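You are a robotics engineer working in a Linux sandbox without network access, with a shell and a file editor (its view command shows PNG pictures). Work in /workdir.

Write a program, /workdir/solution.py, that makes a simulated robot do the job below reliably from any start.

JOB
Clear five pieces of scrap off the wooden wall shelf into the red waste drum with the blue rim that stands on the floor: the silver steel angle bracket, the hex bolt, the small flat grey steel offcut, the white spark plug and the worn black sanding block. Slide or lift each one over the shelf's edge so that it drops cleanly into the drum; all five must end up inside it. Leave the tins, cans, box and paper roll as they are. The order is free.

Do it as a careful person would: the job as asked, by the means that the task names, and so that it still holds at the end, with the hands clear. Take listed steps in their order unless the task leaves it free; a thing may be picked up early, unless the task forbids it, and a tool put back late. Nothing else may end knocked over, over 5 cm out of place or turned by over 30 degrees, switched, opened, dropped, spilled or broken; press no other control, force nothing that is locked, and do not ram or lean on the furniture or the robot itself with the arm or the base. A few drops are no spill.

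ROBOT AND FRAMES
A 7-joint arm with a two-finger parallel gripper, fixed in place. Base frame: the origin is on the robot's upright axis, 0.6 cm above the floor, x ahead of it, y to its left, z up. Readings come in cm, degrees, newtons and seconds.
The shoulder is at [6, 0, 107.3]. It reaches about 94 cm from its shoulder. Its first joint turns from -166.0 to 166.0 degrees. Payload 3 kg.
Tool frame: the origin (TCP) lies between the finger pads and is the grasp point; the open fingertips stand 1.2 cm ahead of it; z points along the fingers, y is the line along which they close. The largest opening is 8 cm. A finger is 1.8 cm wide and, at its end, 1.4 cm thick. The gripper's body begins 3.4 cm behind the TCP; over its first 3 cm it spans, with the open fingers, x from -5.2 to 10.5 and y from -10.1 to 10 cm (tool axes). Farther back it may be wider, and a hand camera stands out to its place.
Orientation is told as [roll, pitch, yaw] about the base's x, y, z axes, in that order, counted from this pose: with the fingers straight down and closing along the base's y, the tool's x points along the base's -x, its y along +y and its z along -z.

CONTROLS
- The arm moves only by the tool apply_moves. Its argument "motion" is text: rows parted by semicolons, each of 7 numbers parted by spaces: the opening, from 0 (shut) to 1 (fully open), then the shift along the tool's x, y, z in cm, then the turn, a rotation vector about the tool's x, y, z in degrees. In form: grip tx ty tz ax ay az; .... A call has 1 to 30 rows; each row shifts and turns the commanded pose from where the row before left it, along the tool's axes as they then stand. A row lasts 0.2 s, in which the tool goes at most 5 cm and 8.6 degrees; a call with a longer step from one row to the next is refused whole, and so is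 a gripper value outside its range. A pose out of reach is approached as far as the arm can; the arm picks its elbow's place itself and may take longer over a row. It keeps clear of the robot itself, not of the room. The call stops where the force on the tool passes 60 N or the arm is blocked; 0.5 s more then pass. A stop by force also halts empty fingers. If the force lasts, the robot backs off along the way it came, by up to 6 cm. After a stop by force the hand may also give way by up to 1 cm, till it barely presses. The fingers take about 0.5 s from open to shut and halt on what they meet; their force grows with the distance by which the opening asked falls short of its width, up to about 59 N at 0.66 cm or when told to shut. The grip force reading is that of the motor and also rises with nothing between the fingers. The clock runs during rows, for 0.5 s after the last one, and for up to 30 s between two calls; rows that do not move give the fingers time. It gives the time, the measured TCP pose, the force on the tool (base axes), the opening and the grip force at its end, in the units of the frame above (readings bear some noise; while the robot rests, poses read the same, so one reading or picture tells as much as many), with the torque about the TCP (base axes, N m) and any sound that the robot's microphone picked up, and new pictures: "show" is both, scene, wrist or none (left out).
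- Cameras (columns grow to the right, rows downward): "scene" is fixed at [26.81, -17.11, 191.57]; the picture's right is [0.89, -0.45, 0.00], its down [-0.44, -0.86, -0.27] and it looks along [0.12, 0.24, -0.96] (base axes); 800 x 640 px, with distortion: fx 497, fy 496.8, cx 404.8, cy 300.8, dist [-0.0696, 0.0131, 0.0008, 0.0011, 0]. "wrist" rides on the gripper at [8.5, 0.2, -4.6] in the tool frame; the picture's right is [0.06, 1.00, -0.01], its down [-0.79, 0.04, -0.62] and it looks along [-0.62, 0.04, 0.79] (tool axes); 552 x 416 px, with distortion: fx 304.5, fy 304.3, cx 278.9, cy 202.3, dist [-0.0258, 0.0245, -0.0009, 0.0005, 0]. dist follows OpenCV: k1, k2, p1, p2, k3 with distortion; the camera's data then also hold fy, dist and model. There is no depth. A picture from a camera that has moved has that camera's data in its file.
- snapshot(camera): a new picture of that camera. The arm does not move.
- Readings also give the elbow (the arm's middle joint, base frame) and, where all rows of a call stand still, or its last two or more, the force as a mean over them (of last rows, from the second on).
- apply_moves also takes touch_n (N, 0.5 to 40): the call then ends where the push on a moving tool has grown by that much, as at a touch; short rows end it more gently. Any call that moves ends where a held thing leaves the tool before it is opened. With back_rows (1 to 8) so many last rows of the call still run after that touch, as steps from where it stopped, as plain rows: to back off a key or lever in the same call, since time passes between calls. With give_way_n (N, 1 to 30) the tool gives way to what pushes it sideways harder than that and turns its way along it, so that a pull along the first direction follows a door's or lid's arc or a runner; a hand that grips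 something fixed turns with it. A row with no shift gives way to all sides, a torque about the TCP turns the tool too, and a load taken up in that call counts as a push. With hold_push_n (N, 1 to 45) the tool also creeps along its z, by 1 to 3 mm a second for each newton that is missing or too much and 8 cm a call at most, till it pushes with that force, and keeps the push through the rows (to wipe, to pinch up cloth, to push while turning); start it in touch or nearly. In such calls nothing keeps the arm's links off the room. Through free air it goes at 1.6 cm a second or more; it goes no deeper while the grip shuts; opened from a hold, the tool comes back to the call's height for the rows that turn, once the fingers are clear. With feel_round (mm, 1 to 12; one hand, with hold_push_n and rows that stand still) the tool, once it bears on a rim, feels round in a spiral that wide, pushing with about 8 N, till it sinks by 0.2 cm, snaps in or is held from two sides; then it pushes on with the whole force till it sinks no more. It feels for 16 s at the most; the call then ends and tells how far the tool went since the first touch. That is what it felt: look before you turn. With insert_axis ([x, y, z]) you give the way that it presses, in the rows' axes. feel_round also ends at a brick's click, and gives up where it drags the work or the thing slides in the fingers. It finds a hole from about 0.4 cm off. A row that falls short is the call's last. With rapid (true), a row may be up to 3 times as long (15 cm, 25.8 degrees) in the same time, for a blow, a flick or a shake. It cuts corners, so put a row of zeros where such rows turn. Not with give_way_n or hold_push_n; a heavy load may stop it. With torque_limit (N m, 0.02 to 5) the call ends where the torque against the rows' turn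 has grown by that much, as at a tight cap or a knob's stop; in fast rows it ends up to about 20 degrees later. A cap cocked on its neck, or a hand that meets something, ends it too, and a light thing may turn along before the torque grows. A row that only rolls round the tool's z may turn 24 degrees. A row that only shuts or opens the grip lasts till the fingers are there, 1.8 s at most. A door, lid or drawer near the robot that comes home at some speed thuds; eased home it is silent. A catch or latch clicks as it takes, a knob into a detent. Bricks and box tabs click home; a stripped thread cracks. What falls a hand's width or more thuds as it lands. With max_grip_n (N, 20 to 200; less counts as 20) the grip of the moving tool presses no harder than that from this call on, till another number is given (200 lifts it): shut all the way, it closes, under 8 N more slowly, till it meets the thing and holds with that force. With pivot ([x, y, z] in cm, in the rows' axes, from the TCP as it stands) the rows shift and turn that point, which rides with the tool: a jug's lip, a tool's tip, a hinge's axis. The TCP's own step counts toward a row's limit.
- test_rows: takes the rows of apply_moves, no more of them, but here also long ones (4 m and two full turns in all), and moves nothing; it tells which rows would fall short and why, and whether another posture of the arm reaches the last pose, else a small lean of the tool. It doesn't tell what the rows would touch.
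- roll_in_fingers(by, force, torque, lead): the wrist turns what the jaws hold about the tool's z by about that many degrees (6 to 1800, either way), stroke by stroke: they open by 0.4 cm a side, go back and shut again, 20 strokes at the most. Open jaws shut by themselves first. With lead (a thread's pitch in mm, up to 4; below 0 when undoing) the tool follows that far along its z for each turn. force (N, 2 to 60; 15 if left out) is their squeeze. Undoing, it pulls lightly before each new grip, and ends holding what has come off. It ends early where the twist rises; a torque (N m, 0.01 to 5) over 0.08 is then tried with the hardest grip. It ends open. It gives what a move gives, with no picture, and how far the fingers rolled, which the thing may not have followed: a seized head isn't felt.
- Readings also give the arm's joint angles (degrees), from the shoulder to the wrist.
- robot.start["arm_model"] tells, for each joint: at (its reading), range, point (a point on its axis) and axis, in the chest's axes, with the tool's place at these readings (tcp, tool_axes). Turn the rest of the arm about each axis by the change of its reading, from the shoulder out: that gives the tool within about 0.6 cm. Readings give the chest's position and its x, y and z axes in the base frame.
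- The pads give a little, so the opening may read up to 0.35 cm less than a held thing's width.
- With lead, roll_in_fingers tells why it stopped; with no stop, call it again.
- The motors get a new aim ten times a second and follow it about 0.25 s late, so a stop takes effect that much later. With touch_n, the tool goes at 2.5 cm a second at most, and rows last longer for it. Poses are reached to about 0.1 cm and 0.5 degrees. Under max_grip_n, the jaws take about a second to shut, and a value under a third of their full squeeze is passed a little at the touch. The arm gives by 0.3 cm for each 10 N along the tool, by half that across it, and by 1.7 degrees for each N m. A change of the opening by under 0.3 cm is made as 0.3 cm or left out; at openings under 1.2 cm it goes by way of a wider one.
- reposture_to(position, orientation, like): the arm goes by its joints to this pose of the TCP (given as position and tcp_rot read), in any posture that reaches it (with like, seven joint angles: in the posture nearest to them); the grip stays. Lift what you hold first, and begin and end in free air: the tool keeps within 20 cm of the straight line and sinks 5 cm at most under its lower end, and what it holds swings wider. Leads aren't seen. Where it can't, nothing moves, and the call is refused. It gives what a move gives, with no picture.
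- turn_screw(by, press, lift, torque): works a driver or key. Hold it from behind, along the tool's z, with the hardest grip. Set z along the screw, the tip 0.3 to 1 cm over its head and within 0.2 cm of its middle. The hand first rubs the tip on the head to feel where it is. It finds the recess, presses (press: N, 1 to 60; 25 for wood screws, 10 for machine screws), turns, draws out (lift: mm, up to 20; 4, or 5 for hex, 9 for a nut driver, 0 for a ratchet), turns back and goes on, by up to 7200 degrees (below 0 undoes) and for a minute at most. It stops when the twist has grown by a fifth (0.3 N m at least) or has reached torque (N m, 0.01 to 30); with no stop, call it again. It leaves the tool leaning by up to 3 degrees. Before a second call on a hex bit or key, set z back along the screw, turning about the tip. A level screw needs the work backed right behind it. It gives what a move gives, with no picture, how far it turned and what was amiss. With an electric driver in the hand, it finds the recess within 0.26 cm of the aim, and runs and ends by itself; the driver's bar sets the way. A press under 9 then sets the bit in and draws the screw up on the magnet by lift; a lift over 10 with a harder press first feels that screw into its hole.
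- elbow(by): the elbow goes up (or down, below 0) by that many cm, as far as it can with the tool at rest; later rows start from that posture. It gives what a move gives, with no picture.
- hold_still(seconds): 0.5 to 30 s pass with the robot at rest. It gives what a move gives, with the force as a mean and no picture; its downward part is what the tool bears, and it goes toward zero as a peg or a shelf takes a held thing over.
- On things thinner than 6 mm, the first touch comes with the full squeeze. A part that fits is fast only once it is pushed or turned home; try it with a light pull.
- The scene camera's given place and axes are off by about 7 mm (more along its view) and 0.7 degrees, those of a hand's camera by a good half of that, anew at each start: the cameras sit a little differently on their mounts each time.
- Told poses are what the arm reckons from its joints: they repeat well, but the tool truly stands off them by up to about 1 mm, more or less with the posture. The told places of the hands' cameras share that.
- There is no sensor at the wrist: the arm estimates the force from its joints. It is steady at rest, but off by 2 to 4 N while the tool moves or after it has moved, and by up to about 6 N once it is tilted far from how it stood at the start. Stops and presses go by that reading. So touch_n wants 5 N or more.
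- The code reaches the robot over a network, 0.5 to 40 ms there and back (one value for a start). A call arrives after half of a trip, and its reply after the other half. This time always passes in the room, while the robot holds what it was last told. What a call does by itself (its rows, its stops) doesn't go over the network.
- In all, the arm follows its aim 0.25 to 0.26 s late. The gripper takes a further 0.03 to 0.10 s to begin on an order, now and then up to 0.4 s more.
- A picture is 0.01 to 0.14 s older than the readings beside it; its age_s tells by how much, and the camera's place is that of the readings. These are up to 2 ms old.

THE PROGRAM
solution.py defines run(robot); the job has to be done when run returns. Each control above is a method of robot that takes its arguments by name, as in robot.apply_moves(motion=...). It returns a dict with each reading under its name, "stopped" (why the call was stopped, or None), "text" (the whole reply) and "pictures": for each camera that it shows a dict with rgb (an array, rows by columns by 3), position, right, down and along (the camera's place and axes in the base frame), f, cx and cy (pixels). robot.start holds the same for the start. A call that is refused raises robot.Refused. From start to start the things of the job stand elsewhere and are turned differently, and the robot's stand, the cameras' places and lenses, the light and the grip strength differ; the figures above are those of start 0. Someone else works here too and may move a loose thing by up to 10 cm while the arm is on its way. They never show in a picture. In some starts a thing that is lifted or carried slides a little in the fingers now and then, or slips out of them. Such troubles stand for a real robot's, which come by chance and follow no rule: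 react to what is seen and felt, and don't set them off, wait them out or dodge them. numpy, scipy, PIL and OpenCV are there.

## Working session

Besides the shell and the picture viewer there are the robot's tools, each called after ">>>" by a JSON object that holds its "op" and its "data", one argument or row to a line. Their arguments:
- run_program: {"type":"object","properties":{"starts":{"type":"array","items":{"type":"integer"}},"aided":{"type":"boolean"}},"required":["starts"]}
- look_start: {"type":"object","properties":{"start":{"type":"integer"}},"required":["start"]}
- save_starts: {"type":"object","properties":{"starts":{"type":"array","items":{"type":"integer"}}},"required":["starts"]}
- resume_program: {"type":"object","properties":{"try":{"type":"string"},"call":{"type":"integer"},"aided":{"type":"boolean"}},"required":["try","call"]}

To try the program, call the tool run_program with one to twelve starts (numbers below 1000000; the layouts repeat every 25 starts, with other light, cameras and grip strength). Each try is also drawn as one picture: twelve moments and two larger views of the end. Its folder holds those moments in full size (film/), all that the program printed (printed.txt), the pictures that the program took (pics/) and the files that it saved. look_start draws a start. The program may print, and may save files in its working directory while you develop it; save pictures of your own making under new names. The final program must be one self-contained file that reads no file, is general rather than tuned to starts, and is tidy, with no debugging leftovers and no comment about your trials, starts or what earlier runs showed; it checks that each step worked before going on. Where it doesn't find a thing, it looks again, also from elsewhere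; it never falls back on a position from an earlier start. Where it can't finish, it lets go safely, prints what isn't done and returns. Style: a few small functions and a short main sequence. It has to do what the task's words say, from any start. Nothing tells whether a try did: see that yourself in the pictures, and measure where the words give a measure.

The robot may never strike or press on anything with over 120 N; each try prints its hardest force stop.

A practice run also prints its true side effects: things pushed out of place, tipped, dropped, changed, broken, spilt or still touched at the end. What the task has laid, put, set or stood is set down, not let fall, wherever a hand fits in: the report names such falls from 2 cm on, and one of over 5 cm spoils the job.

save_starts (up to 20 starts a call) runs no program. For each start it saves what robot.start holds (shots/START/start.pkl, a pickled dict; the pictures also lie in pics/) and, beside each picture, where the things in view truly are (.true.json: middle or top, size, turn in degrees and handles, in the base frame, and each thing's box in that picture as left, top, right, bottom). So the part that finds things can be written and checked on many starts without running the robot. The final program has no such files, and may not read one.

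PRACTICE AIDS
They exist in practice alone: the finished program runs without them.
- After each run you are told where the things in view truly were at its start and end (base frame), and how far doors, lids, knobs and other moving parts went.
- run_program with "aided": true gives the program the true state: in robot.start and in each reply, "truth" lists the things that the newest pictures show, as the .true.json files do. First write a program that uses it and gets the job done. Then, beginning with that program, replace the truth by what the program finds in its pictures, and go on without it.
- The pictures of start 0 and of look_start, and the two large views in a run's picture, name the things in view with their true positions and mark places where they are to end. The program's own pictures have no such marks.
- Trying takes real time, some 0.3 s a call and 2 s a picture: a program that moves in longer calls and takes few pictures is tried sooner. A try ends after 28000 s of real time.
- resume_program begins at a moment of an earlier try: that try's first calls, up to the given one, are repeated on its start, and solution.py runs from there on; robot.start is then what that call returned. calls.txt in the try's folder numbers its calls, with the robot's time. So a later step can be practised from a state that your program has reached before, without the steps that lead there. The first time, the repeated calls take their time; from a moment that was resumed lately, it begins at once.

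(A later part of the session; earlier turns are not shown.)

View /workdir/dev/sheet072.png

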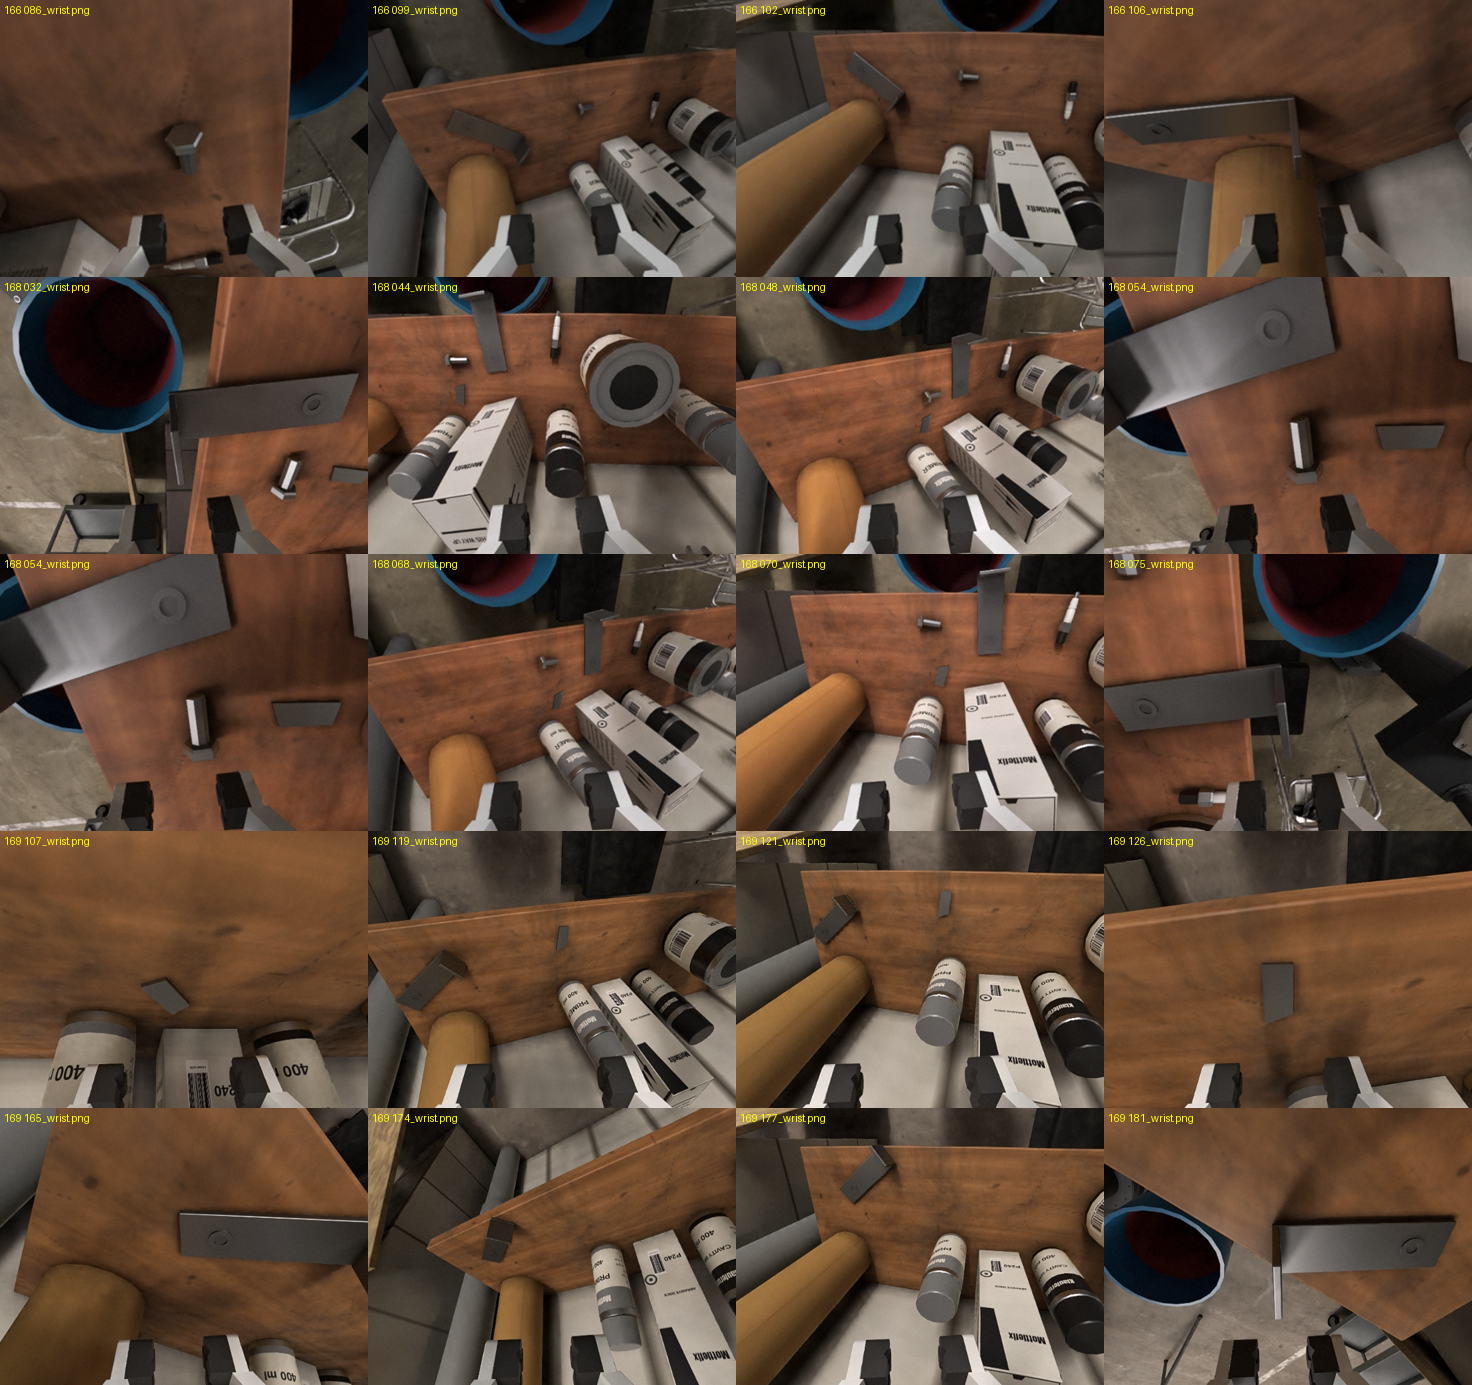

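```bash
cd /workdir && cmp solution.py dev/final_069.py && python -m py_compile solution.py && echo ok; grep -nE "truth|open\(|pickle|imwrite|\.save\(|debug|TODO|trial|earlier run|time\.sleep" solution.py; grep -n "^import\|^from\|print(" solution.py; tail -n 190 solution.py
```

```text
ok
794:            trials = self.arm.solve(p + shifts, Rotation.from_rotvec(twists, degrees=True).as_matrix() @ R, q[k], 3)[0]
795:            q[k] = trials[np.argmin(self.legs(q[k - 1], trials) + self.legs(trials, q[k + 1]))]
886:            trials = grid(range(len(holds)), (0, 180), np.arange(-35, 57, 7), (0, -9, 9, -18, 18))
887:            index, flip, lean, tilt = trials[np.abs(trials[:, 3]) * (gap + 3) / 100 <= holds[trials[:, 0].astype(int), 1]].T
8:import collections
9:import itertools
11:import cv2
12:import numpy as np
13:from scipy.optimize import least_squares, minimize
14:from scipy.sparse import csr_matrix
15:from scipy.sparse.csgraph import dijkstra
16:from scipy.spatial import KDTree
17:from scipy.spatial.transform import Rotation
1325:            print("The shelf or the drum was not found.")
1332:    print("Not done: not known to be in the drum:", ", ".join(left))
    return None if room.drum is None else room


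def seek(hand, room):
    """Look for the missing pieces from ever more stations, the nearest first."""
    here, views = local(hand.position, room.shelf), []
    stations = MIDDLE_STATIONS + OUTER_STATIONS[:-1] + SPARE_STATIONS[:-1]
    stations.sort(key=lambda station: abs(station[1][0] - here[0]))
    while room.missing and stations:
        views += tour(hand, room, [stations.pop(0), stations.pop(0)], ["wrist"])
        if views:
            room.recover(views)


# ---------------------------------------------------------------- the job

def apart(actions, p, R):
    """How far the tool has to go and turn from the pose to each of the actions, in cm."""
    turns = Rotation.from_matrix(R.T @ np.array([action.R for action in actions])).magnitude()
    return np.linalg.norm([action.p for action in actions] - p, axis=1) + 12 * turns


def choose(hand, room, actions, tried, limit):
    """The best action that the arm can carry out, rather one close at hand, rather none like those tried; or None."""
    if not actions:
        return None
    cost = np.array([action.cost for action in actions])
    for weight, old in tried:
        alike = np.array([(action.name, action.kind) == (old.name, old.kind) for action in actions])
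        cost += weight * alike * (1 + 2 * np.exp(-apart(actions, old.p, old.R) / 6))
    p, R = pose_of(hand.reading)
    away = apart(actions, p + HOVER * R[:, 2], R)
    order = np.argsort(cost + np.minimum(away / 8, 1.5) + away / 200)
    poses = np.array([action.p for action in actions]), np.array([action.R for action in actions])
    order = first_within_reach(room, hand.arm, *poses, order[cost[order] < limit], 300)
    return next(filter(None, (approach(room, hand.arm, actions[k]) for k in order)), None)


def next_action(hand, room, tried):
    """An easy grasp if there is one; else the best of the harder grasps and of the slides that make them easier."""
    for room.margin in MARGINS:
        takes = [action for name in room.pieces for action in grasps(room, hand.arm, name)]
        action = choose(hand, room, takes, tried, 3.5) or choose(
            hand, room, takes + [action for name in room.pieces for action in slides(room, hand.arm, name)], tried, 30)
        if action:
            return action
    room.margin = MARGINS[0]
    return None


def is_ready(hand, action):
    p, R = pose_of(hand.reading)
    return apart([action], p + action.p - action.hover, R)[0] < 4.5


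def get_ready(hand, room, action):
    """Bring the hand over the piece and look at it from there."""
    arrived = hand.travel(Router(room, hand.arm, [hand.gap, action.gap]).way(hand.posture, action.posture))
    if arrived:
        hand.grip(action.gap)
    room.refresh(hand.look(), action.name if arrived else None)
    return arrived


def come_down(hand, room, action):
    """Bring the fingers to the action's place, by touch if they are to bear there; False if they meet something sooner."""
    bears = action.kind == DRAG or action.p[2] + lowest_tip(action.R[None])[0, 2] < room.shelf[2] + 0.3
    hand.opening = action.gap
    points = action.hover, action.above, action.p + UP * 0.5 * bears
    if not all(hand.move(point, action.R, 0.5, touch_n=10) for point in points):
        return False
    if bears:
        hand.move(action.p - UP * 0.6, action.R, 0.1, touch_n=6)
    return True


def back_out(hand, action):
    """Set down whatever is still held, and leave by the way in."""
    if hand.holds():
        hand.move(action.p, touch_n=6)
    hand.grip(action.gap)
    if hand.position[2] < action.above[2]:
        hand.move(action.above)
    hand.move(action.hover)


def slide(hand, room, action):
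    """Draw the piece out to where it is easier to take; True if it came along."""
    before = room.things[action.name]
    if come_down(hand, room, action):
        if action.kind == DRAG:
            hand.press(9)
        hand.move(hand.position + action.shift, step=0.5, touch_n=20)
        hand.move(hand.position + UP * 0.8)
        gone = (hand.position - action.p) * [1, 1, 0]
        room.things[action.name] = before + np.r_[gone, 0]
        end = action._replace(p=action.p + gone, above=action.above + gone, hover=action.above + gone, shift=np.zeros(3))
        back_out(hand, approach(room, hand.arm, end) or end)
    else:
        back_out(hand, action)
    room.refresh(hand.look(), action.name)
    return np.linalg.norm((room.things.get(action.name, before) - before)[:2]) > np.linalg.norm(action.shift) / 3


def pick_up(hand, room, action):
    """Whether the piece is in the fingers and off the shelf."""
    if not come_down(hand, room, action):
        return False
    hand.shut(action.width)
    return action.width / 2 < hand.gap < action.gap - 0.3 and hand.move(action.above) and hand.holds()


def held_parts(hand, room, action):
    p, R = pose_of(hand.reading)
    return [p + (placed(part, room.things[action.name]) - action.p) @ action.R @ R.T for part in SHAPES[action.name]]


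def carry(hand, room, action, plan):
    """Bring the held piece into the drum and let go there; it is set back on the shelf if no way gets it there."""
    lifted = hand.posture
    for _ in range(3):
        if plan and hand.travel(plan[0]) and room.drum_stays(hand.look(), held_parts(hand, room, action)):
            gate = hand.position
            hand.move(plan[1], touch_n=12)
            hand.grip(8)
            hand.move(gate, step=3)
        if not hand.holds():
            hand.grip(action.gap)
            return
        plan = plan_carry(room, hand.arm, action, hand.posture)
    if any(hand.travel(Router(room, hand.arm, [action.width], action).way(hand.posture, lifted)) for _ in range(3)):
        back_out(hand, action)


def discard(hand, room, action):
    """Take the piece and drop it into the drum; True if it was heard to land there, else it counts as missing."""
    plan = plan_carry(room, hand.arm, action, hand.arm.solve(action.above[None], action.R[None], hand.posture)[0][0])
    if plan is None:
        return False
    thuds = hand.thuds
    if pick_up(hand, room, action):
        carry(hand, room, action, plan)
    else:
        back_out(hand, action)
    del room.things[action.name]
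    landed = hand.thuds > thuds and not hand.holds() and over_drum(room, hand.position)
    if landed:
        room.left.remove(piece_of(action.name))
    return landed


def clear_shelf(hand, room):
    """Take step after step, each chosen anew from what was last seen, till no piece can be brought any further."""
    tried, given_up = [], []
    for _ in range(70):
        if room.missing != given_up:
            seek(hand, room)
            given_up = room.missing
        action = next_action(hand, room, tried)
        if action is None or hand.holds():
            return
        step = get_ready if not is_ready(hand, action) else discard if action.kind == TAKE else slide
        worked = step(hand, room, action)
        if worked and step is slide:
            # The piece lies in a new place, where earlier grasps say nothing about it.
            tried = [(weight, old) for weight, old in tried if (old.name, old.kind) != (action.name, TAKE)]
        tried.append((0.1 if worked else 1.2, action))


def rest(hand, room):
    """Leave the hand open in free air, high over the drum."""
    u, v, w = local(room.drum[:3] * [1, 1, 0], room.shelf)
    view_from(hand, room, ((u, min(v, -14), 25), (u, v, w), INWARD), "none")
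    if over_drum(room, hand.position):
        hand.grip(8)


def run(robot):
    hand, left = Hand(robot), SCRAP
    for rounds in ([OUTER_STATIONS, SPARE_STATIONS], [OUTER_STATIONS + SPARE_STATIONS]):
        room = survey(hand, left, rounds)
        if room is None:
            print("The shelf or the drum was not found.")
            break
        clear_shelf(hand, room)
        rest(hand, room)
        left = room.left
        if not left:
            return
    print("Not done: not known to be in the drum:", ", ".join(left))
```

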